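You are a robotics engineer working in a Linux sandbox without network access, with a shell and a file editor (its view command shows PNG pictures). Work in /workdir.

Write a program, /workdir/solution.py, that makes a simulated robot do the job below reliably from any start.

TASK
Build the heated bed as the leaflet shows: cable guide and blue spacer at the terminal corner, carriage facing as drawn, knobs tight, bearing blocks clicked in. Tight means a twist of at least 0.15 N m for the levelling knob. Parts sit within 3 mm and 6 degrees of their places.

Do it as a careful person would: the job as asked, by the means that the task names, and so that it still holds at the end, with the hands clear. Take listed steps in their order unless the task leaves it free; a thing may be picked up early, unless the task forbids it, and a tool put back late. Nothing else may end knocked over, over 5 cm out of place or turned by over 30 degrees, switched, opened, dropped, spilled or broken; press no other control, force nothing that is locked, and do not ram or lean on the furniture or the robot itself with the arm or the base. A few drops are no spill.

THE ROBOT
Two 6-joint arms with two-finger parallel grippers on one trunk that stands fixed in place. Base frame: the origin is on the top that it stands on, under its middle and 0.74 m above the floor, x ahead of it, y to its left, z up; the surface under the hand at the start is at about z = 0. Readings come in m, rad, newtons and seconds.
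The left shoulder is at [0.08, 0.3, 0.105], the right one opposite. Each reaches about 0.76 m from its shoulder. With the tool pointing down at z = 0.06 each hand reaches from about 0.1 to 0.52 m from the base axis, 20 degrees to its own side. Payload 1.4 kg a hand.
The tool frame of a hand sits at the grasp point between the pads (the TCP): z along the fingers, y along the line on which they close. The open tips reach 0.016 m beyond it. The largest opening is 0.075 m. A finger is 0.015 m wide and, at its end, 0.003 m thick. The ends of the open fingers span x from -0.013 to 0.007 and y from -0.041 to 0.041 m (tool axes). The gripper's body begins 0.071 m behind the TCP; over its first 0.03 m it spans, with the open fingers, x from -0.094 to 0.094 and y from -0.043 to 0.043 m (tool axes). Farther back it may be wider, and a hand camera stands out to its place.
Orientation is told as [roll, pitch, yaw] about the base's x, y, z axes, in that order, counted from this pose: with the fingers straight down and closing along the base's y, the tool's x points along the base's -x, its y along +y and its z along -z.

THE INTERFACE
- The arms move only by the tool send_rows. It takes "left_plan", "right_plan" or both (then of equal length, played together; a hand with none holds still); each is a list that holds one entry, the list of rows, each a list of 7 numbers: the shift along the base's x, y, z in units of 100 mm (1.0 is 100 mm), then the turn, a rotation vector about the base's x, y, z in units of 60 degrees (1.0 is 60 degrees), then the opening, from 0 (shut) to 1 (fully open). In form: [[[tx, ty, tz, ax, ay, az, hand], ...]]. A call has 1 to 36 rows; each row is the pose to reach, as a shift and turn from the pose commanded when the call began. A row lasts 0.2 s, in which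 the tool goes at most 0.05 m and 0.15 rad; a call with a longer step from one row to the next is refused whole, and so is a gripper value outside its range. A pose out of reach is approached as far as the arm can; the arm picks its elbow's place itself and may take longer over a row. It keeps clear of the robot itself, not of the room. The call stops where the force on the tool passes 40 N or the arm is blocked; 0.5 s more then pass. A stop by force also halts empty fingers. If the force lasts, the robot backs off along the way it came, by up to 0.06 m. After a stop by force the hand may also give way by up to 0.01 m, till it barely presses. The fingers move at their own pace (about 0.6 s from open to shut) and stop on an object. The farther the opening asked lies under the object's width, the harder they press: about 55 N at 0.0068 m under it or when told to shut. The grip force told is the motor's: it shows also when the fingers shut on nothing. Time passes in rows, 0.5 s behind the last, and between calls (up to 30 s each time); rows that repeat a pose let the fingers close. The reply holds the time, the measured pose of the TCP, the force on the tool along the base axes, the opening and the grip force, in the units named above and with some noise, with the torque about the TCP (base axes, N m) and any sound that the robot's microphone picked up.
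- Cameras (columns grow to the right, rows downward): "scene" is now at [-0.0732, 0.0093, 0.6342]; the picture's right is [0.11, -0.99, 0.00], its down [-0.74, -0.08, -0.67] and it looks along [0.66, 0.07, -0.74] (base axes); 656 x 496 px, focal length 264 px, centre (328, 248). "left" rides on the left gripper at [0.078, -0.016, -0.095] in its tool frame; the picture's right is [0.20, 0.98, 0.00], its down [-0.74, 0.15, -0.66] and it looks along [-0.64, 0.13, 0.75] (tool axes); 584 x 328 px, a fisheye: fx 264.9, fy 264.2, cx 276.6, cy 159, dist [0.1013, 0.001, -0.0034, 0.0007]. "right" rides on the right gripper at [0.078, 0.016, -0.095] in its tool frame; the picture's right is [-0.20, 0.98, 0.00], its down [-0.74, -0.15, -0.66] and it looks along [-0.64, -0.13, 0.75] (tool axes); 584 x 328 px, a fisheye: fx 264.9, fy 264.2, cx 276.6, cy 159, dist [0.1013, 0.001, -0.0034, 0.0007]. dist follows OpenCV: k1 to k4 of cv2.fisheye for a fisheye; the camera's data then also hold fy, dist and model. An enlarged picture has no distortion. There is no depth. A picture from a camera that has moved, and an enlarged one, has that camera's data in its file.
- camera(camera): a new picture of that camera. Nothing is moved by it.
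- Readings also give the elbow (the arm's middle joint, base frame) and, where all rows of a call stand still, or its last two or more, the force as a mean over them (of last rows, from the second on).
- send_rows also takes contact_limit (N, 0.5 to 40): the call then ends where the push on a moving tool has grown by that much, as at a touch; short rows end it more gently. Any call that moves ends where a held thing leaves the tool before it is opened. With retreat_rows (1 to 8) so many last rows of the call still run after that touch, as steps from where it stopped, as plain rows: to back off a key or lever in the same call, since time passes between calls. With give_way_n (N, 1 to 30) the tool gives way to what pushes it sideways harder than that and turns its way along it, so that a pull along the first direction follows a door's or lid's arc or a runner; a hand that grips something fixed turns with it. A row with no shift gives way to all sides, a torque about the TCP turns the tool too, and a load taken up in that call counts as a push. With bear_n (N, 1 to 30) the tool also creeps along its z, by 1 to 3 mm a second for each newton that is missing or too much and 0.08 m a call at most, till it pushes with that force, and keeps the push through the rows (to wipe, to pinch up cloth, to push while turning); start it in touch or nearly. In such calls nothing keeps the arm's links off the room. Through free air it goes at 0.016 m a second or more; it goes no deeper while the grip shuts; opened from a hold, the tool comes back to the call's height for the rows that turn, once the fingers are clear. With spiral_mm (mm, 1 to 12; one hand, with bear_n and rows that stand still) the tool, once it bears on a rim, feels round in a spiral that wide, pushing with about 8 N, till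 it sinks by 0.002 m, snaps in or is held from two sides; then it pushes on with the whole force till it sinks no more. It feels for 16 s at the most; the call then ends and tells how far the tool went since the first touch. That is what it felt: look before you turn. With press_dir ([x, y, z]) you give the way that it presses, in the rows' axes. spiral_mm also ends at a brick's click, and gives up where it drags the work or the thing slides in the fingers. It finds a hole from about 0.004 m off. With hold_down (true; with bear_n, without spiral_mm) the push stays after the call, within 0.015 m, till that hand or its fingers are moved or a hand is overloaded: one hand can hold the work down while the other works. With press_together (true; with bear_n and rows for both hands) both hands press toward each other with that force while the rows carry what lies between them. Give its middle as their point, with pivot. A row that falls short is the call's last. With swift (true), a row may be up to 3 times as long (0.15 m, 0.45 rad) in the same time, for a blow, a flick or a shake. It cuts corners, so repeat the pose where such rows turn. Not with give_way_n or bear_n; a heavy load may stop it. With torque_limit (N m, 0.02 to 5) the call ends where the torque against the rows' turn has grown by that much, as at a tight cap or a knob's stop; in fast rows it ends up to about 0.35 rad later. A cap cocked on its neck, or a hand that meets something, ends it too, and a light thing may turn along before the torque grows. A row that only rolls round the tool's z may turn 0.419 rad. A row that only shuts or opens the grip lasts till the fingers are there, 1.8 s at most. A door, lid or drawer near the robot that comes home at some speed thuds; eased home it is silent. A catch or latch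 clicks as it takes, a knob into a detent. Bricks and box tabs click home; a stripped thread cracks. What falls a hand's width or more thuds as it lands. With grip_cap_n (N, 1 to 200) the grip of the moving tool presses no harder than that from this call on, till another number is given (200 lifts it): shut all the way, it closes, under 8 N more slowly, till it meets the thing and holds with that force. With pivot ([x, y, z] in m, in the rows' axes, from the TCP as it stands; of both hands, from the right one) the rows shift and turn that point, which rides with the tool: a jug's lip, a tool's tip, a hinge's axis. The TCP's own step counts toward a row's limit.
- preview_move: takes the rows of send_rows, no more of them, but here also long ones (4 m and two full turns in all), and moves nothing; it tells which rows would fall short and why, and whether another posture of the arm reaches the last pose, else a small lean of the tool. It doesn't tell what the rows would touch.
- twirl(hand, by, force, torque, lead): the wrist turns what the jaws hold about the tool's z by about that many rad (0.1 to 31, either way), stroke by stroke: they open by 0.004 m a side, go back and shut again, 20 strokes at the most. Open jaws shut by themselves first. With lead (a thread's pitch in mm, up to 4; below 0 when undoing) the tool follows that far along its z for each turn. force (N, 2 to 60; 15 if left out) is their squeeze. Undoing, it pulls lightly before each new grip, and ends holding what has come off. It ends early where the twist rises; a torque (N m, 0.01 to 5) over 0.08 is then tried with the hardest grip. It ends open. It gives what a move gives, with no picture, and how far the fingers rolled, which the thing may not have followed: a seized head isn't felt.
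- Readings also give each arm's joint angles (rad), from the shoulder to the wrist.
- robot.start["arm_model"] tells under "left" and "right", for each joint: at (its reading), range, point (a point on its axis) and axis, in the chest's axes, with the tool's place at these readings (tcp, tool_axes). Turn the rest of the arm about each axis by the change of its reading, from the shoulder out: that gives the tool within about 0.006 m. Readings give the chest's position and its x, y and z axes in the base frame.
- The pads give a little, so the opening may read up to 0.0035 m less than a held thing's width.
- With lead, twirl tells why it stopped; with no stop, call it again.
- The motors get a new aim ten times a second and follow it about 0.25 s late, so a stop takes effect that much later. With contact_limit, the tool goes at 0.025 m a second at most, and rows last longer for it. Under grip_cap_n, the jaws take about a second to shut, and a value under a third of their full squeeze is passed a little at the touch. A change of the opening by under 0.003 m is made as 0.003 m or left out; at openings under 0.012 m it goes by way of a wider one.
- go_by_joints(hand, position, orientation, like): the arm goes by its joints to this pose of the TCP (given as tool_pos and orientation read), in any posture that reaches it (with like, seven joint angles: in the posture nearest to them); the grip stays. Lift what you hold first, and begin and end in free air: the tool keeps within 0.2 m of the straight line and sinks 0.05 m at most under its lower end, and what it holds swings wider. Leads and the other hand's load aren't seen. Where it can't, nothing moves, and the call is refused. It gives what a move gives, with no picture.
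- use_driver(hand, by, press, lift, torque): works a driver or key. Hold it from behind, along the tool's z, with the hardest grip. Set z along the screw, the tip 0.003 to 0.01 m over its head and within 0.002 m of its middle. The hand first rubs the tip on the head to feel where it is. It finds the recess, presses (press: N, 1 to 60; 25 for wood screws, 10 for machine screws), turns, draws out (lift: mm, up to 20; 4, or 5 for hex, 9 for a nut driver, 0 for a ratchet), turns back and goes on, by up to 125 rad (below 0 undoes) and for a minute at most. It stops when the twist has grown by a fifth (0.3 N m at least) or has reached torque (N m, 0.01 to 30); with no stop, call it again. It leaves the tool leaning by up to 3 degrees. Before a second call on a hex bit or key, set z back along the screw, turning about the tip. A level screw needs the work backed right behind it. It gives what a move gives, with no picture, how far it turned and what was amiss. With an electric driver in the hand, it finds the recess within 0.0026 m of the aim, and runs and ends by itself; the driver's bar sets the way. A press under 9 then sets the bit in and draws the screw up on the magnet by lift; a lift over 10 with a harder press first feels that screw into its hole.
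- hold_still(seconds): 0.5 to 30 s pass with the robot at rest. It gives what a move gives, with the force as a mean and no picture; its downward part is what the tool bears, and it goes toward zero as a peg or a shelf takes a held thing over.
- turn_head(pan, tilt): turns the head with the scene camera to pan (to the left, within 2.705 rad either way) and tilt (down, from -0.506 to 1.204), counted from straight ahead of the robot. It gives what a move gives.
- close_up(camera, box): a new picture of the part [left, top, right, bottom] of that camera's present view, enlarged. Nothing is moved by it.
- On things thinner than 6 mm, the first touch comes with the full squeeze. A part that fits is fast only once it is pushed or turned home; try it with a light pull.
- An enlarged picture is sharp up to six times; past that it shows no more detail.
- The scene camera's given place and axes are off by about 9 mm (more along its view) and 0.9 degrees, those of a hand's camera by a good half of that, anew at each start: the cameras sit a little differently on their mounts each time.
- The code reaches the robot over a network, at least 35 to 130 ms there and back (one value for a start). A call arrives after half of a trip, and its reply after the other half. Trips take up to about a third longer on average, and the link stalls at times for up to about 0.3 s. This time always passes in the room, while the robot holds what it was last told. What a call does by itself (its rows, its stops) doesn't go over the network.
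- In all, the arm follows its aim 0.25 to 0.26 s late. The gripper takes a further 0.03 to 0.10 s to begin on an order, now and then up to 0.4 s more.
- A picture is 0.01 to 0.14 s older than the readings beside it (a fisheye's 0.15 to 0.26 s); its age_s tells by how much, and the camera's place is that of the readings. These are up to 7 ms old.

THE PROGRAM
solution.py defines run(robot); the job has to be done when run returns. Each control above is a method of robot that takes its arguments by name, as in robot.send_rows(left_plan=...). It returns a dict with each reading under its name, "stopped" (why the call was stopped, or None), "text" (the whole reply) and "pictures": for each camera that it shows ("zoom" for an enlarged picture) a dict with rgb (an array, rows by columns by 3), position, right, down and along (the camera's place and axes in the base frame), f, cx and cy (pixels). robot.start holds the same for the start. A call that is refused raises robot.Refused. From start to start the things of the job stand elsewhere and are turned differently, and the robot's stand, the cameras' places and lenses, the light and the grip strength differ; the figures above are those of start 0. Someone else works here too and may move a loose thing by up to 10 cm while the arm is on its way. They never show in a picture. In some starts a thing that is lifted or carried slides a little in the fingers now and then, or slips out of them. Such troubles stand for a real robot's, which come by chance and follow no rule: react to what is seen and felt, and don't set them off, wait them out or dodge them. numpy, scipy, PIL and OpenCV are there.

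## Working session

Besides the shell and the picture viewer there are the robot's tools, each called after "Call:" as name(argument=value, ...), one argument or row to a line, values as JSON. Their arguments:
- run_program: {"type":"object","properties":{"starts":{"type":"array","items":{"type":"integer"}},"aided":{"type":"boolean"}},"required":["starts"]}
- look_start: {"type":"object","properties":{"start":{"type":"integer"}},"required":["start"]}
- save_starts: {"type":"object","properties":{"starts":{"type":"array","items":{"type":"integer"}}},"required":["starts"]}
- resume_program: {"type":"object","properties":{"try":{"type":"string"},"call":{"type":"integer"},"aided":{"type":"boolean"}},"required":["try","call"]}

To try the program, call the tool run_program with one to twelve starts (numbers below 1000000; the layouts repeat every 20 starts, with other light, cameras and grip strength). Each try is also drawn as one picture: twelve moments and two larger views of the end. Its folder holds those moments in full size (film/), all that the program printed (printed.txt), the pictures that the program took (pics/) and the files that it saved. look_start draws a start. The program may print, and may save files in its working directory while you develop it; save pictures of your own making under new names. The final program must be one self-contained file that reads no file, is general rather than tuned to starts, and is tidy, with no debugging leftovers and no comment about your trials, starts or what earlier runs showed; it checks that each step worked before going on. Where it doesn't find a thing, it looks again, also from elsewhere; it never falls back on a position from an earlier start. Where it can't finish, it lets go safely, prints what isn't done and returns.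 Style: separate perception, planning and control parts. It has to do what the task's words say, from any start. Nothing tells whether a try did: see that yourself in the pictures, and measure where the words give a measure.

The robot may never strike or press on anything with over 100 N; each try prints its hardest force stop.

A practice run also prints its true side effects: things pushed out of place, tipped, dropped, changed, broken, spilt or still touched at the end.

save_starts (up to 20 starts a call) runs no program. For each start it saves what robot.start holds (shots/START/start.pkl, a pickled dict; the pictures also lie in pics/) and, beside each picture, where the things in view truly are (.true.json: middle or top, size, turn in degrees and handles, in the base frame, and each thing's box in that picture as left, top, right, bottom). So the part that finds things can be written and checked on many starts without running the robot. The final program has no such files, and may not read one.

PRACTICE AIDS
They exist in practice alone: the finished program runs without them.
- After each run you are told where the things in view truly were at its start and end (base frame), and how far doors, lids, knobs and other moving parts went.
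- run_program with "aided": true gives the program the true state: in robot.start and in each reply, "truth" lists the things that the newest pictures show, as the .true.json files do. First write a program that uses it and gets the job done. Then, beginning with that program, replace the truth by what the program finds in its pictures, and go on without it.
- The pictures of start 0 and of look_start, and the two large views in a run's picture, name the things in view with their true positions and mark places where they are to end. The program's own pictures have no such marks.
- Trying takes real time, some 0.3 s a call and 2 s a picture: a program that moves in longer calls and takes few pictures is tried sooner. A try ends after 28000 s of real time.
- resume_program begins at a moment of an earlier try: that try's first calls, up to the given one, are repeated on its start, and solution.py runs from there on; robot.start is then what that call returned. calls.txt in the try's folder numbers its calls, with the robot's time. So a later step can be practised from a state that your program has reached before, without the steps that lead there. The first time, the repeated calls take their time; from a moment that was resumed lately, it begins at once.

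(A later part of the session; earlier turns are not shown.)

```bash
cd /workdir; cat src/35_bench.py src/40_arm.py
```

```text
class Part:
    """A loose part and where it was last seen."""

    def __init__(self, shape, place):
        self.shape, self.pose = shape, place


class Slot:
    """The place of a part.  Its seat is in the bed's frame; entry is the height over it at which the part engages."""

    def __init__(self, name, shape, seat, entry):
        self.name, self.shape, self.seat, self.entry = name, shape, seat, entry
        self.pressed_home = False


def make_slots():
    """The leaflet's steps, each a list of slots that may be filled in any order."""
    def on_stud(name, shape, stud, height):
        return Slot(name, shape, pose(stud + height * UP), STUD_TOP - height)

    deck = BED_TOP + TALL_SPACER.height
    return [[on_stud("cable guide", GUIDE, STUDS[0], BED_TOP)],
            [on_stud("blue spacer", SHORT_SPACER, STUDS[0], deck - SHORT_SPACER.height)],
            [on_stud(f"orange spacer {k}", TALL_SPACER, STUDS[k], BED_TOP) for k in (1, 2, 3)],
            [on_stud("carriage", CARRIAGE, np.zeros(3), deck)],
            [on_stud(f"knob {k + 1}", KNOB, STUDS[k], deck + 3 * MM) for k in range(4)],
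            [Slot(f"bearing block {k + 1}", BLOCK, pose(POCKETS[k] + deck * UP), POCKET_DEPTH) for k in range(3)]]


class Bench:
    """What is known of the things on the table; mounted has the slots that hold, or may hold, their part."""

    def __init__(self):
        self.bed = self.leaflet = None
        self.steps, self.loose, self.mounted = make_slots(), [], set()

    def parts(self, shape):
        return [part for part in self.loose if part.shape is shape]

    def missing(self, shape):
        """How many parts of a shape are neither mounted nor known to lie about."""
        empty = sum(slot.shape is shape and slot not in self.mounted for step in self.steps for slot in step)
        return max(0, empty - len(self.parts(shape)))

    def complete(self):
        return not any(map(self.missing, SMALL_SHAPES + (CARRIAGE,)))

    def mounted_solids(self, bed, without=None):
        return [solid for slot in self.mounted if slot is not without
                for solid in placed(slot.shape.rough, bed @ slot.seat)]

    def solids(self, without=None):
        """The rough solids of everything on the table but one loose part or the part in one slot."""
        solids = placed(BED.rough, self.bed) + self.mounted_solids(self.bed, without)
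        if self.leaflet is not None:
            solids.append(LEAFLET.moved(self.leaflet))
        return solids + [solid for part in self.loose if part is not without
                         for solid in placed(part.shape.rough, part.pose)]

    def in_sight(self, eye, points):
        """Whether the eye sees the bench at these points, and not a drawing on the leaflet."""
        if self.leaflet is None:
            return on_bench(points)
        return on_bench(points) & ~LEAFLET.moved(self.leaflet).hides(eye, points, 6 * MM)

    def floors(self):
        """The slabs on which a dropped part may come to rest, the highest first."""
        slabs = placed(BED.rough[:2], self.bed)
        for place in ([part.pose for part in self.parts(CARRIAGE)]
                      + [self.bed @ slot.seat for slot in self.mounted if slot.shape is CARRIAGE]):
            slabs += placed(CARRIAGE.rough[:3], place)
        return sorted(slabs, key=lambda slab: -slab.centre[2])

    def floor_under(self, shape, eye, sight):
        """The height on which a part rests that is seen along a sight line, or None if no loose one can be there."""
        for slot in self.mounted:
            aside = np.cross(apply(self.bed @ slot.seat, shape.centre) - eye, unit(sight(0.0) - eye))
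            if slot.shape is shape and np.linalg.norm(aside) < shape.radius:
                return None
        for slab in self.floors():
            top = slab.corners[:, 2].max()
            if slab.distance(np.r_[sight(top + shape.centre[2])[:2], slab.centre[2]]) < 0:
                return top
        return 0.0 if self.in_sight(eye, sight(shape.centre[2])[None])[0] else None

    def update(self, picture, camera, blockers):
        """Brings the list of small loose parts up to date with a picture; returns the parts that it shows."""
        to_camera = invert(camera)
        fixed = placed(BED.raised[1:] + self.mounted_solids(np.eye(4)), to_camera @ self.bed)
        blockers = blockers + [solid for solid in fixed if solid.radius < 0.04]
        hidden = picture.cover(blockers) > 0
        shown = []
        for sighting in find_small_parts(picture, camera, blockers, self.floor_under):
            near = [part for part in self.parts(sighting.shape)
                    if part not in shown and ground_gap(part.pose, sighting.pose) < 0.03]
            if not near:
                near = [Part(sighting.shape, sighting.pose)]
                self.loose += near
            shown.append(min(near, key=lambda part: ground_gap(part.pose, sighting.pose)))
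            shown[-1].pose = sighting.pose
        for part in [part for part in self.loose if part not in shown and part.shape.colour]:
            hull = part.shape.hull.moved(to_camera @ part.pose)
            area = picture.cover([hull]) > 0
            if picture.shows(hull.corners).all() and area.sum() > 80 and hidden[area].mean() < 0.3:
                if part.shape.colour(picture.rgb[area]).mean() < 0.1:
                    self.loose.remove(part)
        return shown


# ----------------------------------------------------------------------------
# Planning
# ----------------------------------------------------------------------------

JOINTS = [0, 1, 3, 4, 5, 6]
FINGERS_DOWN = np.diag([-1.0, 1.0, -1.0])
JOINT_MARGIN = 0.07
# A nearly straight elbow makes the arm swing, so it counts as near its limit: bends and the room that they count as.
ELBOW_BENDS, ELBOW_ROOMS = (0, 0.45, 0.8, 1.2, 3), (-1, 0, JOINT_MARGIN, 0.3, 2)


def tool_pose(position, yaw, tilt):
    """The fingers point down and lean by tilt toward the heading yaw; they close across it."""
    return pose(position, yaw) @ turned([0, -tilt, 0]) @ pose(rotation=FINGERS_DOWN)


def tool_yaw(tool):
    return np.arctan2(-tool[..., 0, 1], tool[..., 1, 1])


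class Arm:
    """The kinematics of one arm, as it reads and as it truly is.

    The true tool is the read one with an offset on each joint and on the arm's
    base; the camera has an offset on its mount.  All are found by calibrate.
    """

    SPREADS = np.repeat([0.05, 5 * MM, 0.007, 20 * MM, 0.01], [6, 3, 3, 3, 3])

    def __init__(self, model, chest, mount):
        self.home, self.limits = np.array(model["at"])[JOINTS], np.array(model["range"])[JOINTS]
        self.points = np.array(model["point"])[JOINTS] + chest
        self.axes = unit(np.array(model["axis"])[JOINTS])
        self.tool = pose(np.array(model["tcp"]) + chest, rotation=np.array(model["tool_axes"]).T)
        self.tool[:3, :3] = Rotation.from_matrix(self.tool[:3, :3]).as_matrix()
        self.foot = self.points[0] * [1, 1, 0]
        self.read_mount = mount
        self.set_errors(np.zeros(18))

    def set_errors(self, errors):
        self.errors = errors
        self.offsets, self.base = errors[:6], motion(errors[12:])
        self.mount = self.read_mount @ motion(errors[6:12])

    def links(self, joints):
        """How each link has moved from its home, for rows of joint angles."""
        moves, current = [], np.eye(4)
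        for point, axis, angle in zip(self.points, self.axes, np.moveaxis(joints - self.home, -1, 0)):
            cross = np.cross(np.eye(3), axis)
            angle = np.asarray(angle)[..., None, None]
            turn = np.eye(3) + np.sin(angle) * cross + (1 - np.cos(angle)) * (cross @ cross)
            step = np.zeros(turn.shape[:-2] + (4, 4))
            step[..., :3, :3], step[..., :3, 3], step[..., 3, 3] = turn, point - turn @ point, 1
            current = current @ step
            moves.append(current)
        return np.stack(moves, -3)

    def read_tool(self, joints):
        return self.links(joints)[..., -1, :, :] @ self.tool

    def true_tool(self, joints):
        return self.base @ self.read_tool(joints + self.offsets)

    def skeleton(self, joints):
        """The points on the joints' axes, from the base out."""
        moves = self.base @ self.links(joints + self.offsets)
        return np.einsum("...kij,kj->...ki", moves[..., :3, :3], self.points) + moves[..., :3, 3]

    def solve(self, tools, seed=None):
        """The readings that bring the true tool to each pose, and how far they stay inside their ranges."""
        goals = invert(self.base) @ np.reshape(tools, (-1, 4, 4))
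        if seed is None:
            joints = np.tile(self.home, (len(goals), 1))
            away = goals[:, :3, 3] - self.foot
            swing, sense = np.arctan2(away[:, 1], away[:, 0]), np.sign(self.axes[0, 2])
            joints[:, 0], joints[:, 5] = sense * swing, sense * wrap(swing - tool_yaw(goals))
        else:
            joints = np.broadcast_to(seed + self.offsets, (len(goals), 6)).copy()
        for _ in range(25):
            moves = self.links(joints)
            tool = moves[:, -1] @ self.tool
            miss = np.c_[goals[:, :3, 3] - tool[:, :3, 3], 0.2 * rotation_vector(goals @ tool.transpose(0, 2, 1))]
            if abs(miss).max() < 1e-6:
                break
            axes = np.einsum("nkij,kj->nki", moves[..., :3, :3], self.axes)
            points = np.einsum("nkij,kj->nki", moves[..., :3, :3], self.points) + moves[..., :3, 3]
            columns = np.concatenate([np.cross(axes, tool[:, None, :3, 3] - points), 0.2 * axes], -1)
            step = np.linalg.solve(columns @ columns.transpose(0, 2, 1) + 1e-5 * np.eye(6), columns @ miss[..., None])
            joints += step[..., 0] / np.maximum(1, abs(step).max(1) / 0.4)
        middles = self.limits.mean(1)
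        joints = middles + wrap(joints - self.offsets - middles)
        room = np.minimum(joints - self.limits[:, 0], self.limits[:, 1] - joints)
        room[:, 2] = np.minimum(room[:, 2], np.interp(joints[:, 2], ELBOW_BENDS, ELBOW_ROOMS))
        return joints, np.where(np.linalg.norm(miss, axis=1) < 0.2 * MM, room.min(1), -1.0)

    def postures(self, tools, seed=None):
        """The readings for poses that have to be in reach."""
        joints, room = self.solve(tools, seed)
        if room.min() < 0:
            raise Trouble("a pose is out of the arm's reach")
        return joints

    def calibrate(self, views):
        """Fits the errors to views, each of joint readings and the camera's true pose."""
        joints, cameras = (np.array(column) for column in zip(*views))

        def misfit(scaled):
            self.set_errors(scaled * self.SPREADS)
            gaps = invert(self.true_tool(joints) @ self.mount) @ cameras
            return np.c_[gaps[:, :3, 3] / (0.7 * MM), rotation_vector(gaps) / (0.2 * DEG)]

        def residuals(scaled):
            values = misfit(scaled).ravel()
            return np.r_[values / (1 + (values / 2) ** 2) ** 0.25, scaled]

        return np.linalg.norm(misfit(least_squares(residuals, self.errors / self.SPREADS).x), axis=1)
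```

```bash
cd /workdir; cat src/50_plan.py
```

```text
class Cluster:
    """Solids packed for quick distance checks."""

    def __init__(self, solids):
        self.planes = np.vstack([solid.planes for solid in solids]).astype(np.float32)
        self.starts = np.cumsum([0] + [len(solid.planes) for solid in solids[:-1]])
        self.corners = np.vstack([solid.corners for solid in solids])
        ends = np.vstack([solid.corners[solid.seams] for solid in solids])
        self.points = np.vstack([self.corners] + [ends[:, 0] + share * (ends[:, 1] - ends[:, 0])
                                                  for share in (0.2, 0.4, 0.6, 0.8)])

    def distance(self, points):
        heights = self.planes[:, :3] @ points.T.astype(np.float32) + self.planes[:, 3:]
        return np.maximum.reduceat(heights, self.starts).min()

    def clearance(self, place, room):
        """A lower bound of the gap between these solids, at a pose, and those of the room."""
        return min(room.distance(apply(place, self.points)), self.distance(apply(invert(place), room.corners)))


@lru_cache(maxsize=None)
def hand_body(opening):
    return Cluster(fingers(opening) + WRIST)


def loaded_body(opening, shape, in_tool):
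    return Cluster(fingers(opening) + WRIST + placed(shape.rough, in_tool))


def slanted(length, width, yaws):
    """The width of a rectangle between fingers that close on it at each of the yaws."""
    return {yaw: length * abs(np.cos(yaw * DEG)) + width * abs(np.sin(yaw * DEG)) for yaw in yaws}


# How a shape is taken: where the fingertips come, the yaws of the tool with the width across (mm), the squeeze (N).
# The spare yaws hold less well, and only serve to move a part to a better spot.
Grip = namedtuple("Grip", "point widths spare squeeze")
GRIPS = {
    GUIDE: Grip((0, 19.5, 5), {90: 18, -90: 18}, slanted(13, 18, range(-180, 180, 20)), 20),
    SHORT_SPACER: Grip((0, 0, 4), {0: 16}, {}, 4),
    TALL_SPACER: Grip((0, 0, 5.5), {0: 16}, {}, 4),
    CARRIAGE: Grip((0, 0, 11), {90: 16, -90: 16}, {}, 50),
    KNOB: Grip((0, 0, 3.5), {0: 40}, {}, 25),
    BLOCK: Grip((0, 0, 11), {0: 32, 90: 22}, slanted(32, 22, range(-77, 78, 14)), 40),
}
TILTS = np.array([-35, -24, -12, 0, 8, 15, 22, 28, 35, 42, 50]) * DEG
TAKING_GAP, LEAVING_GAP = 14 * MM, 6 * MM
LOOK_HEIGHT, ENTRY_GAP = 40 * MM, 12 * MM
SWEEP_STEP, SWEEP_OPENING, MOST_ROLL = 7.5 * DEG, 54 * MM, 108 * DEG

Hold = namedtuple("Hold", "arm yaw tilt")
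Stance = namedtuple("Stance", "merit hold place tool")
Leg = namedtuple("Leg", "part take leave slot")
Sweep = namedtuple("Sweep", "merit hold tools")


def is_spare(shape, hold):
    return hold.yaw in GRIPS[shape].spare


def grasp_offset(shape, hold):
    """The tool's pose in the frame of the part that it holds."""
    tip = (np.array(GRIPS[shape].point) + (5.5 * abs(np.sin(hold.tilt)) + 2.5 * is_spare(shape, hold)) * UP) * MM
    return tool_pose(tip, hold.yaw * DEG, hold.tilt) @ pose([-0.5 * MM, 0, -FINGER_TIP])


def grip_width(shape, hold):
    return {**GRIPS[shape].widths, **GRIPS[shape].spare}[hold.yaw] * MM


def twins(shape, place):
    """The poses in which a shape looks the same as in this one."""
    return np.array([place @ pose(yaw=yaw) for yaw in np.arange(0, 2 * np.pi - 0.01, shape.period or 15 * DEG)])


class Planner:
    """Chooses hands, grasps and ways.

    permits(arm, joints) asks the robot whether it can take these postures;
    failed lists the stances in which something went wrong.
    """

    def __init__(self, bench, arms, permits):
        self.bench, self.arms, self.permits = bench, arms, permits
        self.failed = []

    def obstacles(self, without):
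        turrets = [solid for arm in self.arms for solid in placed(TURRET, arm.base @ pose(arm.foot))]
        return self.bench.solids(without) + placed(MAST, self.arms[0].base) + turrets

    def room(self, without=None, near=None):
        solids = self.obstacles(without)
        if near is not None:
            solids.sort(key=lambda solid: solid.distance(near))
            solids = solids[:1] + [solid for solid in solids[1:] if solid.distance(near) < 0.17]
        return Cluster(solids)

    def distrust(self, arm, tools):
        """How often something went wrong in poses like each of these."""
        return sum((np.linalg.norm(tools[:, :3, 3] - stance.tool[:3, 3], axis=1) < 0.02)
                   & (np.linalg.norm(tools[:, :3, :3] - stance.tool[:3, :3], axis=(1, 2)) < 0.3)
                   for stance in self.failed if stance.hold.arm is arm) + np.zeros(len(tools))

    def ease(self, shape, hold, places, rise):
        """The merit of having the part at each place in this hold, -inf where the arm can't lift it by rise."""
        tools = places @ grasp_offset(shape, hold)
        joints, room = hold.arm.solve(tools)
        room = np.minimum(room, hold.arm.solve(raised(tools, rise), joints)[1])
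        merit = np.minimum(room, 0.3) / 0.3 - 0.2 * abs(joints[:, 5]) - 1.5 * abs(hold.tilt - 10 * DEG)
        merit -= 1.5 * is_spare(shape, hold) + self.distrust(hold.arm, tools)
        return np.where(room > JOINT_MARGIN, merit, -np.inf)

    def stances(self, shape, hold, places, gap, rise, room):
        """The best few ways to have the part at one of the places in this hold, the best first."""
        if ground_gap(places[0], pose(hold.arm.foot)) > 0.72:
            return []
        merits = self.ease(shape, hold, places, rise)
        body, found = hand_body(grip_width(shape, hold) + gap), []
        behind_tips = body.corners[body.corners[:, 2] < 0]
        for index in np.argsort(-merits)[:np.isfinite(merits).sum()]:
            if len(found) >= 3 and found[2].merit >= merits[index]:
                break
            tool = places[index] @ grasp_offset(shape, hold)
            clearance = min(body.clearance(tool, room), body.clearance(raised(tool, rise), room),
                            apply(tool, behind_tips)[:, 2].min())
            if clearance > 1.5 * MM:
                found.append(Stance(merits[index] - 2 * ramp(clearance, 8 * MM, 0), hold, places[index], tool))
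                found.sort(key=lambda stance: -stance.merit)
        return found

    def holds(self, shape, spare=False):
        yaws = GRIPS[shape].spare if spare else GRIPS[shape].widths
        return [Hold(arm, yaw, tilt) for arm in self.arms for yaw in yaws for tilt in TILTS]

    def takes(self, part, holds, places):
        """The ways to take a part in the holds, as one of the twins of its pose."""
        room = self.room(part, part.pose[:3, 3])
        return [stance for hold in holds
                for stance in self.stances(part.shape, hold, places, TAKING_GAP, LOOK_HEIGHT / 2, room)]

    def mountings(self, slot):
        """The ways to have a part in its slot, with the tool near upright if that can be done."""
        seat = self.bench.bed @ slot.seat
        room = self.room(slot, seat[:3, 3])
        stances = [stance for hold in self.holds(slot.shape) for stance in
                   self.stances(slot.shape, hold, twins(slot.shape, seat), LEAVING_GAP, slot.entry + ENTRY_GAP, room)]
        if not stances:
            raise Trouble(f"no hand reaches the place of the {slot.name}")
        return [stance for stance in stances if abs(stance.hold.tilt) < 30 * DEG] or stances

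    def way_to_body(self, point):
        """The level way from a point to the nearest of the turrets and the mast."""
        ways = (np.array([arm.foot for arm in self.arms] + [np.zeros(3)]) - point) * [1, 1, 0]
        return ways[np.argmin(np.linalg.norm(ways, axis=1))]

    def near_body(self, point, postures):
        return np.linalg.norm(self.way_to_body(point)) < 0.24 or abs(postures[:, 0]).max() > 70 * DEG

    def allowed(self, stance, verdicts):
        """Whether the robot's own guard lets the arm take a stance; it is only asked near the robot's body."""
        key = id(stance)
        if key not in verdicts:
            arm, tool = stance.hold.arm, stance.tool
            astray = pose(unit(self.way_to_body(tool[:3, 3])) * 4 * MM - 8 * MM * UP) @ tool
            postures = arm.solve([raised(tool, LOOK_HEIGHT / 2), tool, astray])[0]
            verdicts[key] = not self.near_body(tool[:3, 3], postures) or self.permits(arm, postures)
        return verdicts[key]

    def first_allowed(self, choices):
        """Of (merit, stances, ...) tuples, the best one whose stances are all allowed."""
        verdicts = {}
        for choice in sorted(choices, key=lambda choice: -choice[0]):
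            if len(verdicts) < 60 and all(self.allowed(stance, verdicts) for stance in choice[1]):
                return choice
        return None

    def leg(self, parts, slot):
        """The next move of one of the parts: to the slot, or else to a spot from which a hand can go on."""
        def ways_to_take(holds):
            return [(part, take) for part in parts for take in self.takes(part, holds, twins(part.shape, part.pose))]

        leaves, takes = self.mountings(slot), ways_to_take(self.holds(slot.shape))
        direct = self.first_allowed([(take.merit + 1.5 * leave.merit - ground_gap(take.place, leave.place),
                                      (take, leave), part)
                                     for part, take in takes for leave in leaves if take.hold == leave.hold])
        if direct and direct[0] > -4.5:
            return Leg(direct[2], *direct[1], slot)
        relay = self.relay(takes + ways_to_take(self.holds(slot.shape, spare=True)), leaves)
        if not relay and not direct:
            raise Trouble(f"no hand can take a {slot.shape.name} where it lies")
        return relay or Leg(direct[2], *direct[1], slot)

    def amended(self, leg):
        """The leg for where its part has turned out to lie, or None if its hold does not serve there."""
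        places = twins(leg.part.shape, leg.part.pose)
        nearest = np.argmin(np.linalg.norm(places - leg.take.place, axis=(1, 2)))
        for take in self.takes(leg.part, [leg.take.hold], places[[nearest]]):
            if take.merit > leg.take.merit - 1 and self.allowed(take, {}):
                return leg._replace(take=take)
        return None

    def visit(self, slot):
        """The best way to have an empty hand at a slot."""
        best = self.first_allowed([(stance.merit, [stance]) for stance in self.mountings(slot)])
        if not best:
            raise Trouble(f"no hand reaches the place of the {slot.name}")
        return best[1][0]

    def free_spots(self, part):
        """Places on the table with room for the part: the nearest first, but those by the mast last."""
        solids = self.obstacles(part)
        spots = np.array([(x, y, 2 * MM) for x in np.arange(0.11, 0.5, 0.025) for y in np.arange(-0.45, 0.53, 0.025)])
        gaps = np.min([solid.distance(spots + height * UP) for solid in solids for height in (0, 0.02)], axis=0)
        spots = spots[gaps > part.shape.radius + (8 * MM if part.shape is CARRIAGE else 22 * MM)] * [1, 1, 0]
        by_mast = np.linalg.norm(spots, axis=1) < 0.19
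        return spots[np.argsort(np.linalg.norm(spots - part.pose[:3, 3], axis=1) + by_mast)]

    def relay(self, takes, leaves):
        """A move to a free spot, at which one of the holds that serve the slot can take the part again."""
        choices = []
        leaves = sorted(leaves, key=lambda leave: -leave.merit)
        onwards = {leave.hold[:2]: leave for leave in reversed(leaves) if leave.merit > leaves[0].merit - 1}
        for arm in self.arms:
            first = self.first_allowed([(take.merit - ground_gap(take.place, leaves[0].place), [take], part)
                                        for part, take in takes if take.hold.arm is arm])
            if first:
                choices += [choice for onward in onwards.values()
                            for choice in self.relay_spots(first[2], first[1][0], onward)]
        best = self.first_allowed(choices)
        return best and Leg(best[2], best[3], best[1][0], None)

    def relay_spots(self, part, take, onward):
        shape, spots = part.shape, self.free_spots(part)
        for hold in (take.hold, onward.hold):
            spots = spots[np.linalg.norm(spots - hold.arm.foot, axis=1) < 0.52]
        choices = []
        for spot in spots[:60:2]:
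            places = np.array([pose(spot - apply(pose(yaw=yaw), shape.centre) * [1, 1, 0], yaw)
                               for yaw in np.arange(0, 360, 30) * DEG])
            merits, again = (self.ease(shape, stance.hold, places, LOOK_HEIGHT) for stance in (take, onward))
            turns = round(shape.period / (30 * DEG)) or 1
            merits += np.tile(again.reshape(-1, turns).max(0), 12 // turns)
            if np.isfinite(merits.max()):
                place, room = places[merits.argmax()], self.room(part, spot)
                pair = (self.stances(shape, take.hold, place[None], TAKING_GAP, LOOK_HEIGHT, room)[:1]
                        + self.stances(shape, onward.hold, twins(shape, place), TAKING_GAP, LOOK_HEIGHT, room)[:1])
                if len(pair) == 2:
                    way = ground_gap(part.pose, place) + ground_gap(place, onward.place)
                    choices.append((sum(stance.merit for stance in (take, onward, *pair)) - 2 * way, pair, part, take))
            if len(choices) >= 8:
                break
        return choices

    def spot_for(self, part, take):
        """A stance in which a hand can set the part that it has taken on the table."""
        best = self.first_allowed(self.relay_spots(part, take, take))
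        if not best:
            raise Trouble(f"no room to put the {part.shape.name} down")
        return best[1][0]

    def sweeps(self, place, hold, room):
        """The longest clockwise turn that a hand can give a knob, and its middle part."""
        tools = np.array([pose(yaw=-yaw) for yaw in np.arange(0, 2 * np.pi - 0.01, SWEEP_STEP)])
        tools = raised(tools @ grasp_offset(KNOB, hold), MM)
        joints, slack = hold.arm.solve(pose(place) @ tools)
        body, runs = hand_body(SWEEP_OPENING), [[]]
        free = (slack > JOINT_MARGIN) & (abs(joints[:, 5]) < MOST_ROLL)
        for index in np.roll(np.arange(len(tools)), -np.argmin(free)):
            if free[index] and body.clearance(pose(place) @ tools[index], room) > 2.5 * MM:
                runs[-1].append(index)
            else:
                runs.append([])
        run = max(runs, key=len)
        return [Sweep(len(part) * SWEEP_STEP - 2 * np.ptp(joints[part, 1:3], axis=0).sum()
                      - self.distrust(hold.arm, pose(place) @ tools[part[:1]])[0], hold, tools[part])
                for part in (run, run[len(run) // 5:-(len(run) // 5)]) if len(part) > 6]

    def sweep(self, slot, place):
        """How to turn the knob of a slot: tool poses about it, far apart in yaw but close in the heavy joints."""
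        room = self.room(slot, place)
        choices = [sweep for hold in self.holds(KNOB) if -15 * DEG < hold.tilt < 45 * DEG
                   for sweep in self.sweeps(place, hold, room)]
        for sweep in sorted(choices, key=lambda sweep: -sweep.merit):
            postures = sweep.hold.arm.solve(pose(place) @ sweep.tools)[0]
            if not self.near_body(place, postures) or self.permits(sweep.hold.arm, postures[::2]):
                return sweep
        raise Trouble(f"no hand has room to turn the {slot.name}")

    @staticmethod
    def lofted(arm, joints, body, height, radius=np.inf):
        """A posture near this one in which the hand is at least that high and at most that far out."""
        tool = arm.true_tool(joints)
        out = (tool[:3, 3] - arm.foot) * [1, 1, 0]
        changes = sorted(product((0, 0.12, 0.25, 0.4), (0, 0.03, 0.07, 0.12, -0.04)), key=lambda c: c[0] / 4 + abs(c[1]))
        tools = [advanced(tool, np.r_[-unit(out) * max(back, np.linalg.norm(out) - radius),
                                      lean * np.cross(unit(out), UP)]) for lean, back in changes]
        tools = [raised(tool, max(0, height - apply(tool, body.corners)[:, 2].min())) for tool in tools]
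        postures, room = arm.solve(tools, joints)
        return postures[np.argmax(room > 0.03)] if room.max() > 0.03 else joints

    def ways(self, arm, start, goal, body):
        """Ways between two postures: first the low and direct ones, then ones by way of a random posture."""
        lofted = partial(self.lofted, arm, body=body)
        for radius, height in product((np.inf, 0.42, 0.28), (0.034, 0.046, 0.06, 0.08, 0.11)):
            ends = [lofted(joints, height=height, radius=radius) for joints in (start, goal)]
            yield [lofted(start, height=height), *ends, lofted(goal, height=height), goal]
        random = np.random.default_rng(0)
        for _ in range(60):
            ends = [lofted(joints, height=random.uniform(0.045, 0.11)) for joints in (start, goal)]
            via = ends[0] + (ends[1] - ends[0]) * random.uniform(-0.2, 1.2, 6)
            via = np.clip(via + random.normal(0, [0.1, 0.2, 0.2, 0.1, 0, 0.4]), *(arm.limits + [0.1, -0.1]).T)
            yield [ends[0], lofted(via, height=0.06, radius=0.48), ends[1], goal]

    def route(self, arm, start, goal, body, without=None):
        """Waypoints of a way through free air, as low and as direct as the things around allow."""
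        room = self.room(without)

        def clearance(joints):
            tool = arm.true_tool(joints)
            return min(body.clearance(tool, room), apply(tool, body.corners)[:, 2].min())

        wanted = min(14 * MM, clearance(start) - MM, clearance(goal) - MM)
        best = (-np.inf, None)
        for tried, path in enumerate(self.ways(arm, start, goal, body)):
            path = [b for a, b in zip([start] + path, path) if abs(b - a).max() > 1e-3] or [goal]
            gap = np.inf
            for a, b in zip([start] + path, path):
                for joints in np.linspace(a, b, 2 + int((abs(b - a) * [8, 6, 5, 3, 3, 2]).sum() * 2))[1:]:
                    gap = min(gap, clearance(joints)) if gap > best[0] else gap
            best = max(best, (gap, path), key=lambda entry: entry[0])
            if best[0] >= (wanted if tried < 14 else min(wanted, 8 * MM)):
                break
        if best[0] < min(wanted, 2 * MM):
            raise Trouble("no clear way for the hand")
        return best[1]
```

```bash
cd /workdir; cat src/60_hand.py
```

```text
# ----------------------------------------------------------------------------
# Control
# ----------------------------------------------------------------------------

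FULL_OPENING = 75 * MM
ROW_SHIFT, ROW_TURN, MOST_ROWS = 40 * MM, 0.142, 36
TOUCH = 5.5
WIDE_VIEW = [70, 0, 490, 260]
# Half the backlash of each joint; the weight of the arm holds the second and third to one side.
PLAY = np.array([0.17, 0, 0, 0.08, 0.13, 0.15]) * DEG
# How far each motor trails its command through friction, and how much more for each metre of reach.
DRAG, DRAG_BY_REACH = np.array([[0.26, 0.27, 0.48, 0.58, 0.55, 0.38], [0, 1.25, 0, 0, 0, 0]]) * DEG


def read_pose(reading, side):
    rotation = Rotation.from_euler("xyz", reading[side + "_orientation"]).as_matrix()
    return pose(reading[side + "_tool_pos"], rotation=rotation @ FINGERS_DOWN)


class Hand:
    """One arm with its gripper and camera, commanded in calibrated coordinates.

    Three sets of angles are kept: the aim that the motors were given, the motors
    as they read, and the joints, which follow the motors with some backlash.
    """

    def __init__(self, robot, side):
        self.robot, self.side = robot, side
        self.lens = {key: value for key, value in robot.start["pictures"][side].items() if key != "rgb"}
        mount = invert(read_pose(robot.start, side)) @ camera_pose(self.lens)
        self.arm = Arm(robot.start["arm_model"][side], np.array(robot.start["chest position"]), mount)
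        self.gains = white_balance(robot.start["pictures"][side]["rgb"][:120, 150:420])
        self.opening, self.load, self.parked, self.snaps = FULL_OPENING, None, False, 0
        self.joints, self.sag = self.arm.home, np.zeros(6)
        self.note(robot.start)
        self.aim = self.motors

    def note(self, reply):
        """Takes in the readings of a reply."""
        self.reply = reply  #dbg
        self.snaps += "snap" in str(reply.get("heard"))
        self.width = reply[self.side + "_gripper_width"]
        self.force = np.array(reply[self.side + "_contact_force"])
        self.twist = reply[self.side + "_ft_torque"][2]
        self.motors = np.array(reply[self.side + "_joint angles"])[JOINTS]
        self.sharpen(read_pose(reply, self.side))

    def sharpen(self, read_tool):
        """Refines the motors' rounded readings by the tool's read pose."""
        tool = self.arm.true_tool(self.motors) @ invert(self.arm.read_tool(self.motors)) @ read_tool
        self.motors = self.arm.solve(tool, self.motors)[0][0]
        self.joints = np.clip(self.joints, self.motors - PLAY, self.motors + PLAY)

    @property
    def tool(self):
        return self.arm.true_tool(self.joints)

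    @property
    def camera(self):
        return self.tool @ self.arm.mount

    @property
    def tips(self):
        return apply(self.tool, FINGER_TIP * UP)

    def holds(self):
        """Whether the fingers are still on their load."""
        return bool(self.load) and self.width > 0.5 * self.load.width and self.opening == 0

    def own_solids(self):
        """The fingers in the camera's frame."""
        return placed(fingers(self.width), invert(self.arm.mount))

    def picture(self, points=None):
        """The wide view, or a close-up of points on the bench, taken while the arm is at rest."""
        view = WIDE_VIEW if points is None else fisheye_box(self.lens, apply(invert(self.camera), points))
        for _ in range(3):
            before = self.tool
            picture = Picture(self.robot.close_up(camera=self.side, box=view)["pictures"]["zoom"], self.gains)
            self.sharpen(picture.read_pose @ invert(self.arm.read_mount))
            if np.linalg.norm(difference(self.tool, before)[:3]) < 0.4 * MM:
                break
        return picture

    def rows(self, aims):
        """The plan for a list of aims; its turns run on past half a turn without a jump."""
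        start, rows, last = self.arm.read_tool(self.aim), [], np.zeros(3)
        for tool in self.arm.read_tool(np.array(aims)):
            shift, turn = np.split(difference(tool, start), 2)
            last = min(turn, turn - 2 * np.pi * unit(turn), key=lambda other: np.linalg.norm(other - last))
            rows.append(np.r_[shift / 0.1, last / (60 * DEG), self.opening / FULL_OPENING].tolist())
        return {self.side + "_plan": [rows]}

    def send(self, aims, **options):
        """Sends one row for each aim; returns why the call was stopped, if it was."""
        try:
            reply = self.robot.send_rows(**self.rows(aims), **options)
        except self.robot.Refused as refusal:
            raise Trouble(f"the {self.side} hand's move was refused: {refusal}") from refusal
        self.note(reply)
        behind = difference(self.arm.read_tool(aims[-1]), self.arm.read_tool(self.motors))
        short = "out of reach" in reply["text"] or np.linalg.norm(behind * np.repeat([1, 0.2], 3)) > 0.12
        stopped = reply["stopped"] or ("the arm fell short" if short else None)
        self.aim = self.motors if stopped else aims[-1]
        trace(self, aims, options)  #dbg
        return stopped

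    def permits(self, postures):
        """Whether the robot would let the arm go through these postures."""
        ahead = np.r_[postures[0][0], self.arm.home[1:5], postures[0][5]]
        try:
            text = self.robot.preview_move(**self.rows([*np.linspace(self.aim, ahead, 4)[1:], *postures]))["text"]
        except self.robot.Refused:
            return False
        short = re.search(r"fall short: row ([\d, ]+)", text)
        log("      preview", pstr(self.arm.true_tool(postures[-1])), text[:150])  #dbg
        return not short or max(map(int, re.findall(r"\d+", short[1]))) <= 3

    def drag(self, joints):
        return DRAG + DRAG_BY_REACH * ground_gap(self.arm.read_tool(joints), pose(self.arm.foot))

    def next_aim(self, aim, joints, target):
        """The aim that takes the joints on to a target.

        It leads each joint by its backlash and friction.  On a short way, where
        that lead is already there, the joint sticks and is pushed harder.
        """
        way, band = target - joints, PLAY + self.drag(target)
        sense, short = np.sign(way) * (abs(way) > 0.03 * DEG), abs(way).max() < 2.5 * DEG
        led = target + self.sag + sense * band * np.where(abs(way) < 0.5 * DEG, 0.8, 1)
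        pushed = aim + 0.65 * way
        if short:
            return np.where(sense * (led - pushed) > 0, led, pushed)
        return np.where(sense, led, np.clip(pushed, led - band, led + band))

    def line(self, start, end, pace):
        """The aims, one for each row, on the way from one aim to another."""
        probe = self.arm.read_tool(np.linspace(start, end, 9))
        steps = np.array([difference(b, a) for a, b in zip(probe, probe[1:])])
        longest = np.maximum(np.linalg.norm(steps[:, :3], axis=1) / ROW_SHIFT,
                             np.linalg.norm(steps[:, 3:], axis=1) / ROW_TURN).max()
        return list(np.linspace(start, end, 2 + int(8 * longest / pace))[1:])

    def follow(self, path, hold=0, pace=1.0, **options):
        """Moves along rows of joint angles; returns why it was stopped, if it was."""
        aims = [self.aim]
        for joints, target in zip([self.joints, *path], path):
            aims += self.line(aims[-1], self.next_aim(aims[-1], joints, target), pace)
        aims += aims[-1:] * hold
        for first in range(1, len(aims), MOST_ROWS):
            stopped = self.send(aims[first:first + MOST_ROWS], **options)
            if stopped:
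                return stopped
        self.sag += 0.5 * (abs(target - joints) > 2 * DEG) * (target - self.joints)
        return None

    def move(self, path, **options):
        """Moves along rows of joint angles, where nothing should be met."""
        stopped = self.follow(path, **options)
        if stopped:
            raise Trouble(f"the {self.side} hand was stopped: {stopped}")

    def shift(self, change, **options):
        """Moves the tool by a shift and a turn."""
        count = 1 + int(np.linalg.norm(change[:3]) / (25 * MM))
        tools = [advanced(self.tool, change * share) for share in np.arange(1, count + 1) / count]
        self.move(self.arm.postures(tools, self.joints), **options)

    def go(self, goal, **options):
        """Moves straight to a pose near by."""
        self.shift(difference(goal, self.tool), **options)

    def rise(self, height):
        """Lifts the fingertips straight up by most of the height; far out, the tool leans outward for it."""
        axis, tips = np.cross(unit((self.tool[:3, 3] - self.arm.foot) * [1, 1, 0]), UP), pose(FINGER_TIP * UP)
        goals = np.array([advanced(self.tool @ tips, np.r_[share * height * UP, lean * DEG * axis]) @ invert(tips)
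                          for share in (1, 0.7) for lean in (0, 2, 4, 7, 10, 15, 20, -5, -10)])
        room = self.arm.solve(goals, self.joints)[1]
        goal = goals[np.argmax(room >= min(0.04, room.max()))]
        for _ in range(3):
            if difference(goal, self.tool)[2] > 4 * MM:
                self.go(goal)

    def centre(self, goal, tolerance, calls, points=FINGER_TIP * UP, slack=np.inf):
        """Brings points of the tool over their goals, and to within slack of their height; returns whether they are."""
        for call in range(calls + 1):
            miss = difference(goal, self.tool)
            aside = np.linalg.norm((apply(goal, points) - apply(self.tool, points))[..., :2], axis=-1).max()
            if abs(miss[2]) < slack or miss[2] < 0 and self.force[2] > TOUCH:
                miss[2] = 0
            if aside < tolerance and not miss[2] or call == calls:
                return aside < tolerance and not miss[2]
            self.shift(miss)

    def lower(self, goal, step, push=TOUCH, play=0.0):
        """Sinks in steps to the goal, keeping over it within play; returns False if the tool bears on something before."""
        for _ in range(40):
            miss = difference(goal, self.tool)
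            if miss[2] > -0.7 * MM:
                return True
            if self.force[2] > push:
                break
            aside = miss[:2] - unit(miss[:2]) * min(play, np.linalg.norm(miss[:2]))
            self.shift(np.r_[aside, max(-step, min(miss[2], -1.5 * MM)), miss[3:]])
        return False

    def press(self, goal, push):
        """Presses down harder and harder, keeping the goal's bearing; returns whether something snapped in."""
        before = self.snaps
        for _ in range(25):
            miss = difference(goal, self.tool)
            aside = miss[:2] - unit(miss[:2]) * min(MM, np.linalg.norm(miss[:2]))
            target = advanced(self.tool, np.r_[aside, -6 * MM, miss[3:]])
            stopped = self.send([self.aim + self.arm.postures(target, self.joints)[0] - self.joints])
            if stopped or self.snaps > before or self.force[2] > push:
                break
        self.relax()
        return self.snaps > before

    def relax(self):
        """Aims the motors at where they are, so that the tool presses on nothing."""
        self.send(self.line(self.aim, self.motors + self.sag, 0.6))

    def grip(self, opening, **options):
        """Sets the fingers' opening and waits for them."""
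        self.opening = float(np.clip(opening, 0, FULL_OPENING))
        self.send([self.aim], **options)


class Head:
    """The scene camera; its error on the mount is taken from a sight of the bed."""

    def __init__(self, robot):
        self.robot, self.error, self.gains = robot, np.eye(4), None

    def turn(self, pan, tilt):
        self.robot.turn_head(pan=float(pan), tilt=float(tilt))

    def wide(self):
        data = self.robot.camera(camera="scene")["pictures"]["scene"]
        if self.gains is None:
            plain = Picture(data, np.ones(3))
            cells = apply(invert(plain.read_pose), bench_grid())
            self.gains = white_balance(plain.colours(plain.pixels(cells))[plain.shows(cells)])
        return Picture(data, self.gains)

    def zoom(self, wide, middle, times):
        """A close-up around a pixel of the wide picture."""
        half = wide.size / times / 2
        middle = np.clip(middle, half, wide.size - half)
        view = [int(value) for value in np.r_[middle - half, middle + half]]
        return Picture(self.robot.close_up(camera="scene", box=view)["pictures"]["zoom"], self.gains)

    def camera(self, picture):
        return picture.read_pose @ self.error
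```

```bash
cd /workdir; sed -n 1,300p src/70_job.py
```

```text
# ----------------------------------------------------------------------------
# Job
# ----------------------------------------------------------------------------

Load = namedtuple("Load", "part in_tool width leg")
# Views of the bed for calibrating: swing and reach beside the bed's middle, height, yaw and tilt of the tool.
CALIBRATION_VIEWS = ((0, -0.04, 0.13, 0, 15), (0.2, -0.08, 0.08, -60, 5), (0.05, -0.05, 0.075, -95, 0),
                     (0, -0.15, 0.09, -20, -8), (0, 0.02, 0.08, 15, 28), (-0.2, -0.08, 0.08, 65, 5),
                     (0.1, -0.1, 0.1, 30, 10), (-0.1, -0.02, 0.09, -30, 20))
HEAD_VIEWS = ((0, 1.0), (-0.6, 1.0), (0.6, 1.0), (0, 0.8))
# Views of the bench from a hand: swing toward the other arm, reach and tilt of the tool.
SEARCH_VIEWS = ((10, 0.4, 25), (-30, 0.21, 0), (10, 0.21, 0), (50, 0.21, 0), (-70, 0.21, 0), (45, 0.4, 25))
WIDE_REACH = (30, 20, 12, 7, 4, 3)
KNOB_TRAVEL, THREAD_PITCH = 4.5 * MM, 0.8 * MM
SEATING_TWIST, FIRM_TWIST, CLICK_PUSH = 0.2, 0.3, 34
SAFE_HEIGHT = 60 * MM
ATTEMPTS = 12
# Where a part is tried over its place, in mm along and across the hand's heading.
ENTRY_PROBES = ((0, 0), (0, 0), (-1, 0), (1, 0), (0, -1), (0, 1), (-2, 0), (2, 0))


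def leeway(shift, height, lean, turn):
    """Standard deviations of a guessed pose, given in mm and degrees."""
    return np.array([shift * MM, shift * MM, height * MM, lean * DEG, lean * DEG, turn * DEG])


def around(point, radius):
    return point + radius * np.vstack([np.eye(3), -np.eye(3)])


def surroundings(shape, place, margin):
    """Points that frame a close-up of a part."""
    return around(apply(place, shape.centre), min(shape.radius + margin, 0.06))


def seat_fault(slot, seat, place):
    """What is wrong with a part seen at a place, or None if it sits in its seat."""
    if place is None:
        return "is not seen in its place"
    error = motion_vector(invert(seat) @ place)
    if np.linalg.norm(error[:2]) > 4 * MM:
        return "sits beside its place"
    if error[2] > (KNOB_TRAVEL if slot.shape is KNOB else 0) + 3.5 * MM:
        return "sits too high"
    if slot.shape is GUIDE and abs(error[5]) > 3 * DEG:
        return "is turned askew"
    if slot.shape is BLOCK and not slot.pressed_home:
        return "has not clicked in"
    return None


class Workplace:
    """The robot at its bench: looks at things and moves the hands through free air."""

    def __init__(self, robot):
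        self.robot, self.head, self.bench = robot, Head(robot), Bench()
        self.hands = [Hand(robot, "right"), Hand(robot, "left")]
        self.planner = Planner(self.bench, [hand.arm for hand in self.hands], self.permits)

    def hand_of(self, arm):
        return next(hand for hand in self.hands if hand.arm is arm)

    def permits(self, arm, postures):
        hand = self.hand_of(arm)
        self.clear_way(hand)
        return hand.permits(postures)

    # Moving

    def body(self, hand):
        if hand.load:
            return loaded_body(hand.width, hand.load.part.shape, hand.load.in_tool)
        return hand_body(round(max(hand.opening, hand.width), 3))

    def clear_way(self, hand=None):
        """Parks all hands but the one given."""
        for other in self.hands:
            if other is not hand and not other.parked:
                self.travel(other, self.posture(other, np.sign(other.arm.foot[1]) * 70 * DEG, 0.22, 0.15))
                other.parked = True

    def travel(self, hand, joints, **options):
        """Takes the hand to a posture on a way that clears what is known to be on the bench."""
        path = [joints]
        if self.bench.bed is not None:
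            path = self.planner.route(hand.arm, hand.joints, joints, self.body(hand), hand.load and hand.load.part)
        hand.parked = False
        hand.move(path, **options)

    def posture(self, hand, swing, reach, height, yaw=0.0, tilt=10 * DEG):
        """The joint angles for a tool pose given about the arm's own axis, drawn in till it is in reach and free."""
        tools = [tool_pose(hand.arm.foot + [r * np.cos(swing), r * np.sin(swing), height], swing + yaw, tilt)
                 for r in np.arange(max(reach, 0.19), 0.165, -0.01)]
        joints, room = hand.arm.solve(tools)
        free = room > JOINT_MARGIN
        if self.bench.bed is not None:
            obstacles = self.planner.room()
            free &= [self.body(hand).clearance(tool, obstacles) > 15 * MM for tool in tools]
        if not free.any():
            raise Trouble(f"a pose is out of the {hand.side} arm's reach")
        return joints[np.argmax(free)]

    def hover(self, hand, tool, height):
        """Comes down to a pose over the tool's, as high as asked or as the arm can."""
        self.clear_way(hand)
        heights = np.arange(height + 15 * MM, 0, -5 * MM)
        joints, room = hand.arm.solve([raised(tool, h) for h in heights])
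        if room.max() <= 0.02:
            raise Trouble(f"a pose is out of the {hand.side} arm's reach")
        top = np.argmax(room > min(0.04, room.max() - 0.01))
        self.travel(hand, joints[top])
        hand.go(raised(tool, min(height, heights[top] - 8 * MM)), hold=1)

    # Seeing

    def fit(self, hand, shape, guess, pictures, leeway, reaches, blockers=()):
        """A shape's pose on the bench, fitted to pictures of the hand's camera."""
        to_camera = invert(hand.camera)
        blockers = hand.own_solids() + placed(blockers, to_camera)
        leeway = leeway * [1, 1, 1, 1, 1, 1 if shape.period else 0.001]
        fit = fit_pose(pictures, to_camera @ guess, shape.outline, blockers, leeway, reaches)
        log("  fit", shape.name, [shot(shape.name, p, (fit.pose, shape.outline, blockers)) for p in pictures], pstr(guess), "->", pstr(hand.camera @ fit.pose), fit.support, fit.count, np.sqrt(np.diag(fit.spread))[:3] / MM)  #dbg
        keepfit(_N[0], hand, shape, to_camera @ guess, pictures, blockers, leeway, reaches)  #dbg
        return fit._replace(pose=hand.camera @ fit.pose)

    def best_fit(self, hand, shape, guesses, *arguments):
        return max((self.fit(hand, shape, guess, *arguments) for guess in guesses), key=lambda fit: fit.support)

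    def load_solids(self, hand):
        return placed(hand.load.part.shape.solids, hand.tool @ hand.load.in_tool) if hand.load else []

    def see_bed(self, hand, wide, close):
        """The bed's pose as this hand sees it now."""
        def blockers(bed):
            return self.load_solids(hand) + self.bench.mounted_solids(bed)

        bed = self.bench.bed
        fit = self.fit(hand, BED, bed, [wide], leeway(8, 3, 1, 3), (24, 14, 8, 5, 3, 3), blockers(bed))
        bed = fit.pose
        if fit.support < 0.7 or fit.count < 40:
            own = hand.own_solids() + placed(self.load_solids(hand), invert(hand.camera))
            found = find_flat(BED, wide, hand.camera, own, leeway(8, 3, 1, 4), yaw_of(self.bench.bed))
            if found and found.support > fit.support:
                bed = hand.camera @ found.pose
            elif fit.support < 0.55 or fit.count < 40:
                raise Trouble("the heated bed is not where it was")
        bed = self.fit(hand, BED, bed, [wide, close], leeway(2, 2, 0.5, 1), (5, 3, 2), blockers(bed)).pose
        self.bench.bed = levelled(bed)
        return bed

    def see_carriage(self, hand, wide):
        """The pose of the loose carriage in a hand's picture, or None."""
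        fit = find_flat(CARRIAGE, wide, hand.camera, hand.own_solids(), leeway(8, 3, 1, 4))
        return fit and hand.camera @ fit.pose

    def see_parts(self, hand, wide):
        """Notes the small loose parts that a hand's picture shows, and returns them."""
        blockers = hand.own_solids() + placed(self.load_solids(hand), invert(hand.camera))
        shown = self.bench.update(wide, hand.camera, blockers)
        log("  parts", shot("parts", wide), [(p.shape.name[:2], pstr(p.pose)) for p in shown])  #dbg
        return shown

    def find_bed(self):
        """Finds the bed with the scene camera; the first sight of it also sets that camera right."""
        self.clear_way()
        known = self.bench.bed
        for pan, tilt in HEAD_VIEWS:
            self.head.turn(pan, tilt)
            wide = self.head.wide()
            camera = self.head.camera(wide)
            rough = find_flat(BED, wide, camera, [], leeway(10, 15, 1.2, 4), None if known is None else yaw_of(known))
            if rough:
                close = self.head.zoom(wide, wide.pixels(rough.pose[:3, 3]), 2.6 * wide.size[1] / wide.f)
                riders = self.bench.mounted_solids(rough.pose)
                fit = fit_pose([close], rough.pose, BED.outline, riders, leeway(5, 10, 1, 1), (8, 5, 3, 2))
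                log("bed", shot("scene", close, (fit.pose, BED.outline, riders)), pstr(camera @ fit.pose), fit.support)  #dbg
                self.bench.bed = levelled(camera @ fit.pose)
                if known is None:
                    self.head.error = invert(wide.read_pose) @ self.bench.bed @ invert(fit.pose)
                return wide
        raise Trouble("the heated bed is not to be seen")

    def survey(self, wide):
        """Notes the leaflet and the loose parts that the scene camera shows."""
        camera = self.head.camera(wide)
        bed = placed(BED.rough[:1], invert(camera) @ self.bench.bed)
        surfaces = surface_map(wide, camera, bed)
        if self.bench.leaflet is None:
            self.bench.leaflet = find_leaflet(surfaces)
        if self.bench.missing(CARRIAGE):
            place, share = match_plan(surfaces, carriage_plan, 0.19, np.arange(0, 90, 5) * DEG)
            if share > 0.45:
                self.bench.loose.append(Part(CARRIAGE, place))
        pixels = np.argwhere(np.max([shape.colour(wide.rgb) for shape in SMALL_SHAPES], axis=0) > 0.3)
        if not self.bench.mounted:
            pixels = pixels[wide.cover(bed)[tuple(pixels.T)] == 0]
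        pixels = pixels[self.bench.in_sight(camera[:3, 3], wide.ground_point(camera, pixels[:, ::-1], 0.01)), ::-1]
        for _ in range(8):
            if len(pixels) < 4:
                break
            first = pixels[np.argmin(pixels.sum(1))]
            group = pixels[(abs(pixels - first) < wide.size / 4.5).all(1)]
            middle = (group.min(0) + group.max(0)) / 2
            close = self.head.zoom(wide, middle, 2.8)
            shown = self.bench.update(close, camera, [])  #dbg
            log("  tile", shot("tile", close), [(p.shape.name[:2], pstr(p.pose)) for p in shown])  #dbg
            #fin self.bench.update(close, camera, [])
            pixels = pixels[(abs(pixels - middle) > wide.size / 6.5).any(1)]

    def search(self):
        """Looks over the bench from one place after another, till all parts are found."""
        for pan, tilt in HEAD_VIEWS[:3]:
            if self.bench.complete():
                return
            self.clear_way()
            self.head.turn(pan, tilt)
            self.survey(self.head.wide())
        for hand, (swing, reach, tilt) in product(self.hands, SEARCH_VIEWS):
            if self.bench.complete():
                return
            self.clear_way(hand)
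            swing *= -np.sign(hand.arm.foot[1]) * DEG
            self.travel(hand, self.posture(hand, swing, reach, 0.15, 0, tilt * DEG), hold=2)
            wide = hand.picture()
            self.see_parts(hand, wide)
            place = self.see_carriage(hand, wide) if self.bench.missing(CARRIAGE) else None
            if place is not None:
                self.bench.loose.append(Part(CARRIAGE, levelled(place)))

    def calibrate(self, hand):
        """Learns how the arm and its camera differ from their readings, from views of the bed."""
        self.clear_way(hand)
        bed, views = self.bench.bed, []
        away = bed[:3, 3] - hand.arm.foot
        swing, reach = np.arctan2(away[1], away[0]), min(np.linalg.norm(away), 0.46)
        for aside, farther, height, yaw, tilt in CALIBRATION_VIEWS:
            try:
                view = self.posture(hand, swing + aside, reach + farther, height, yaw * DEG, tilt * DEG)
                self.travel(hand, view, hold=2)
            except Trouble:
                continue
            fit = self.fit(hand, BED, bed, [hand.picture()], leeway(20, 20, 3.5, 3.5), (50, 35, 20, 10, 6, 4, 3, 2))
            if fit.support > 0.75 and fit.count > 100:
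                views.append((hand.joints, bed @ invert(fit.pose) @ hand.camera))
                misfits = hand.arm.calibrate(views)
                log("  misfits", misfits, hand.arm.errors[:6] / DEG, hand.arm.errors[6:9] / MM, hand.arm.errors[12:15] / MM)  #dbg
                if (misfits < 4).sum() >= 6:
                    return
        if len(views) < 4:
            raise Trouble(f"the {hand.side} hand's camera does not make out the bed")

    def prepare(self):
        """Finds the things and calibrates both arms."""
        self.survey(self.find_bed())
        log("leaflet", self.bench.leaflet is not None and pstr(self.bench.leaflet), self.bench.complete())  #dbg
        for hand in reversed(self.hands):
            self.calibrate(hand)


class Job(Workplace):
    """The steps of the leaflet.  stance is the one being tried, which is blamed if there is trouble."""

    def __init__(self, robot):
        super().__init__(robot)
        self.stance, self.upset = None, False

    # Taking

    def examine(self, hand, part):
        """Measures a part that lies before the hand's camera; returns by how much it seems higher than it is."""
        shape, wide = part.shape, hand.picture()
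        if shape is CARRIAGE:
            place = self.see_carriage(hand, wide)
        else:
            place = part.pose if part in self.see_parts(hand, wide) else None
        if place is None:
            self.bench.loose = [other for other in self.bench.loose if other is not part]
            raise Trouble(f"the {shape.name} is not where it was")
        turns = {BLOCK: range(0, 180, 30), GUIDE: (0, -20, 20, 180), KNOB: (0, 10, 20)}.get(shape, [0])
        guesses = [place @ pose(shape.centre) @ pose(yaw=turn * DEG) @ pose(-shape.centre) for turn in turns]
        close = hand.picture(surroundings(shape, place, 6 * MM))
        pictures, reaches = ([wide, close], (5, 3, 3)) if shape is CARRIAGE else ([close], WIDE_REACH)
        fit = self.best_fit(hand, shape, guesses, pictures, leeway(4, 2, 0.3, 12), reaches)
        if fit.support < 0.6:
            raise Trouble(f"the {shape.name} can't be made out")
        part.pose = levelled(fit.pose, part.pose[2, 3])
        return fit.pose[2, 3] - part.pose[2, 3]

    def approach(self, slot):
        """Brings a hand over a part for the slot; returns the hand and the leg as that hand sees it."""
        parts = self.bench.parts(slot.shape)
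        for _ in range(4):
            leg = self.planner.leg(parts, slot)
            hand, parts, self.stance = self.hand_of(leg.take.hold.arm), [leg.part], leg.take
            log("leg", slot.name, hand.side, leg.take.hold.yaw, leg.take.hold.tilt / DEG, pstr(leg.part.pose), "relay" if not leg.slot else "", pstr(leg.leave.place), leg.take.merit, leg.leave.merit)  #dbg
            hand.opening = grip_width(slot.shape, leg.take.hold) + TAKING_GAP
            self.hover(hand, leg.take.tool, LOOK_HEIGHT)
            height = self.examine(hand, leg.part)
```

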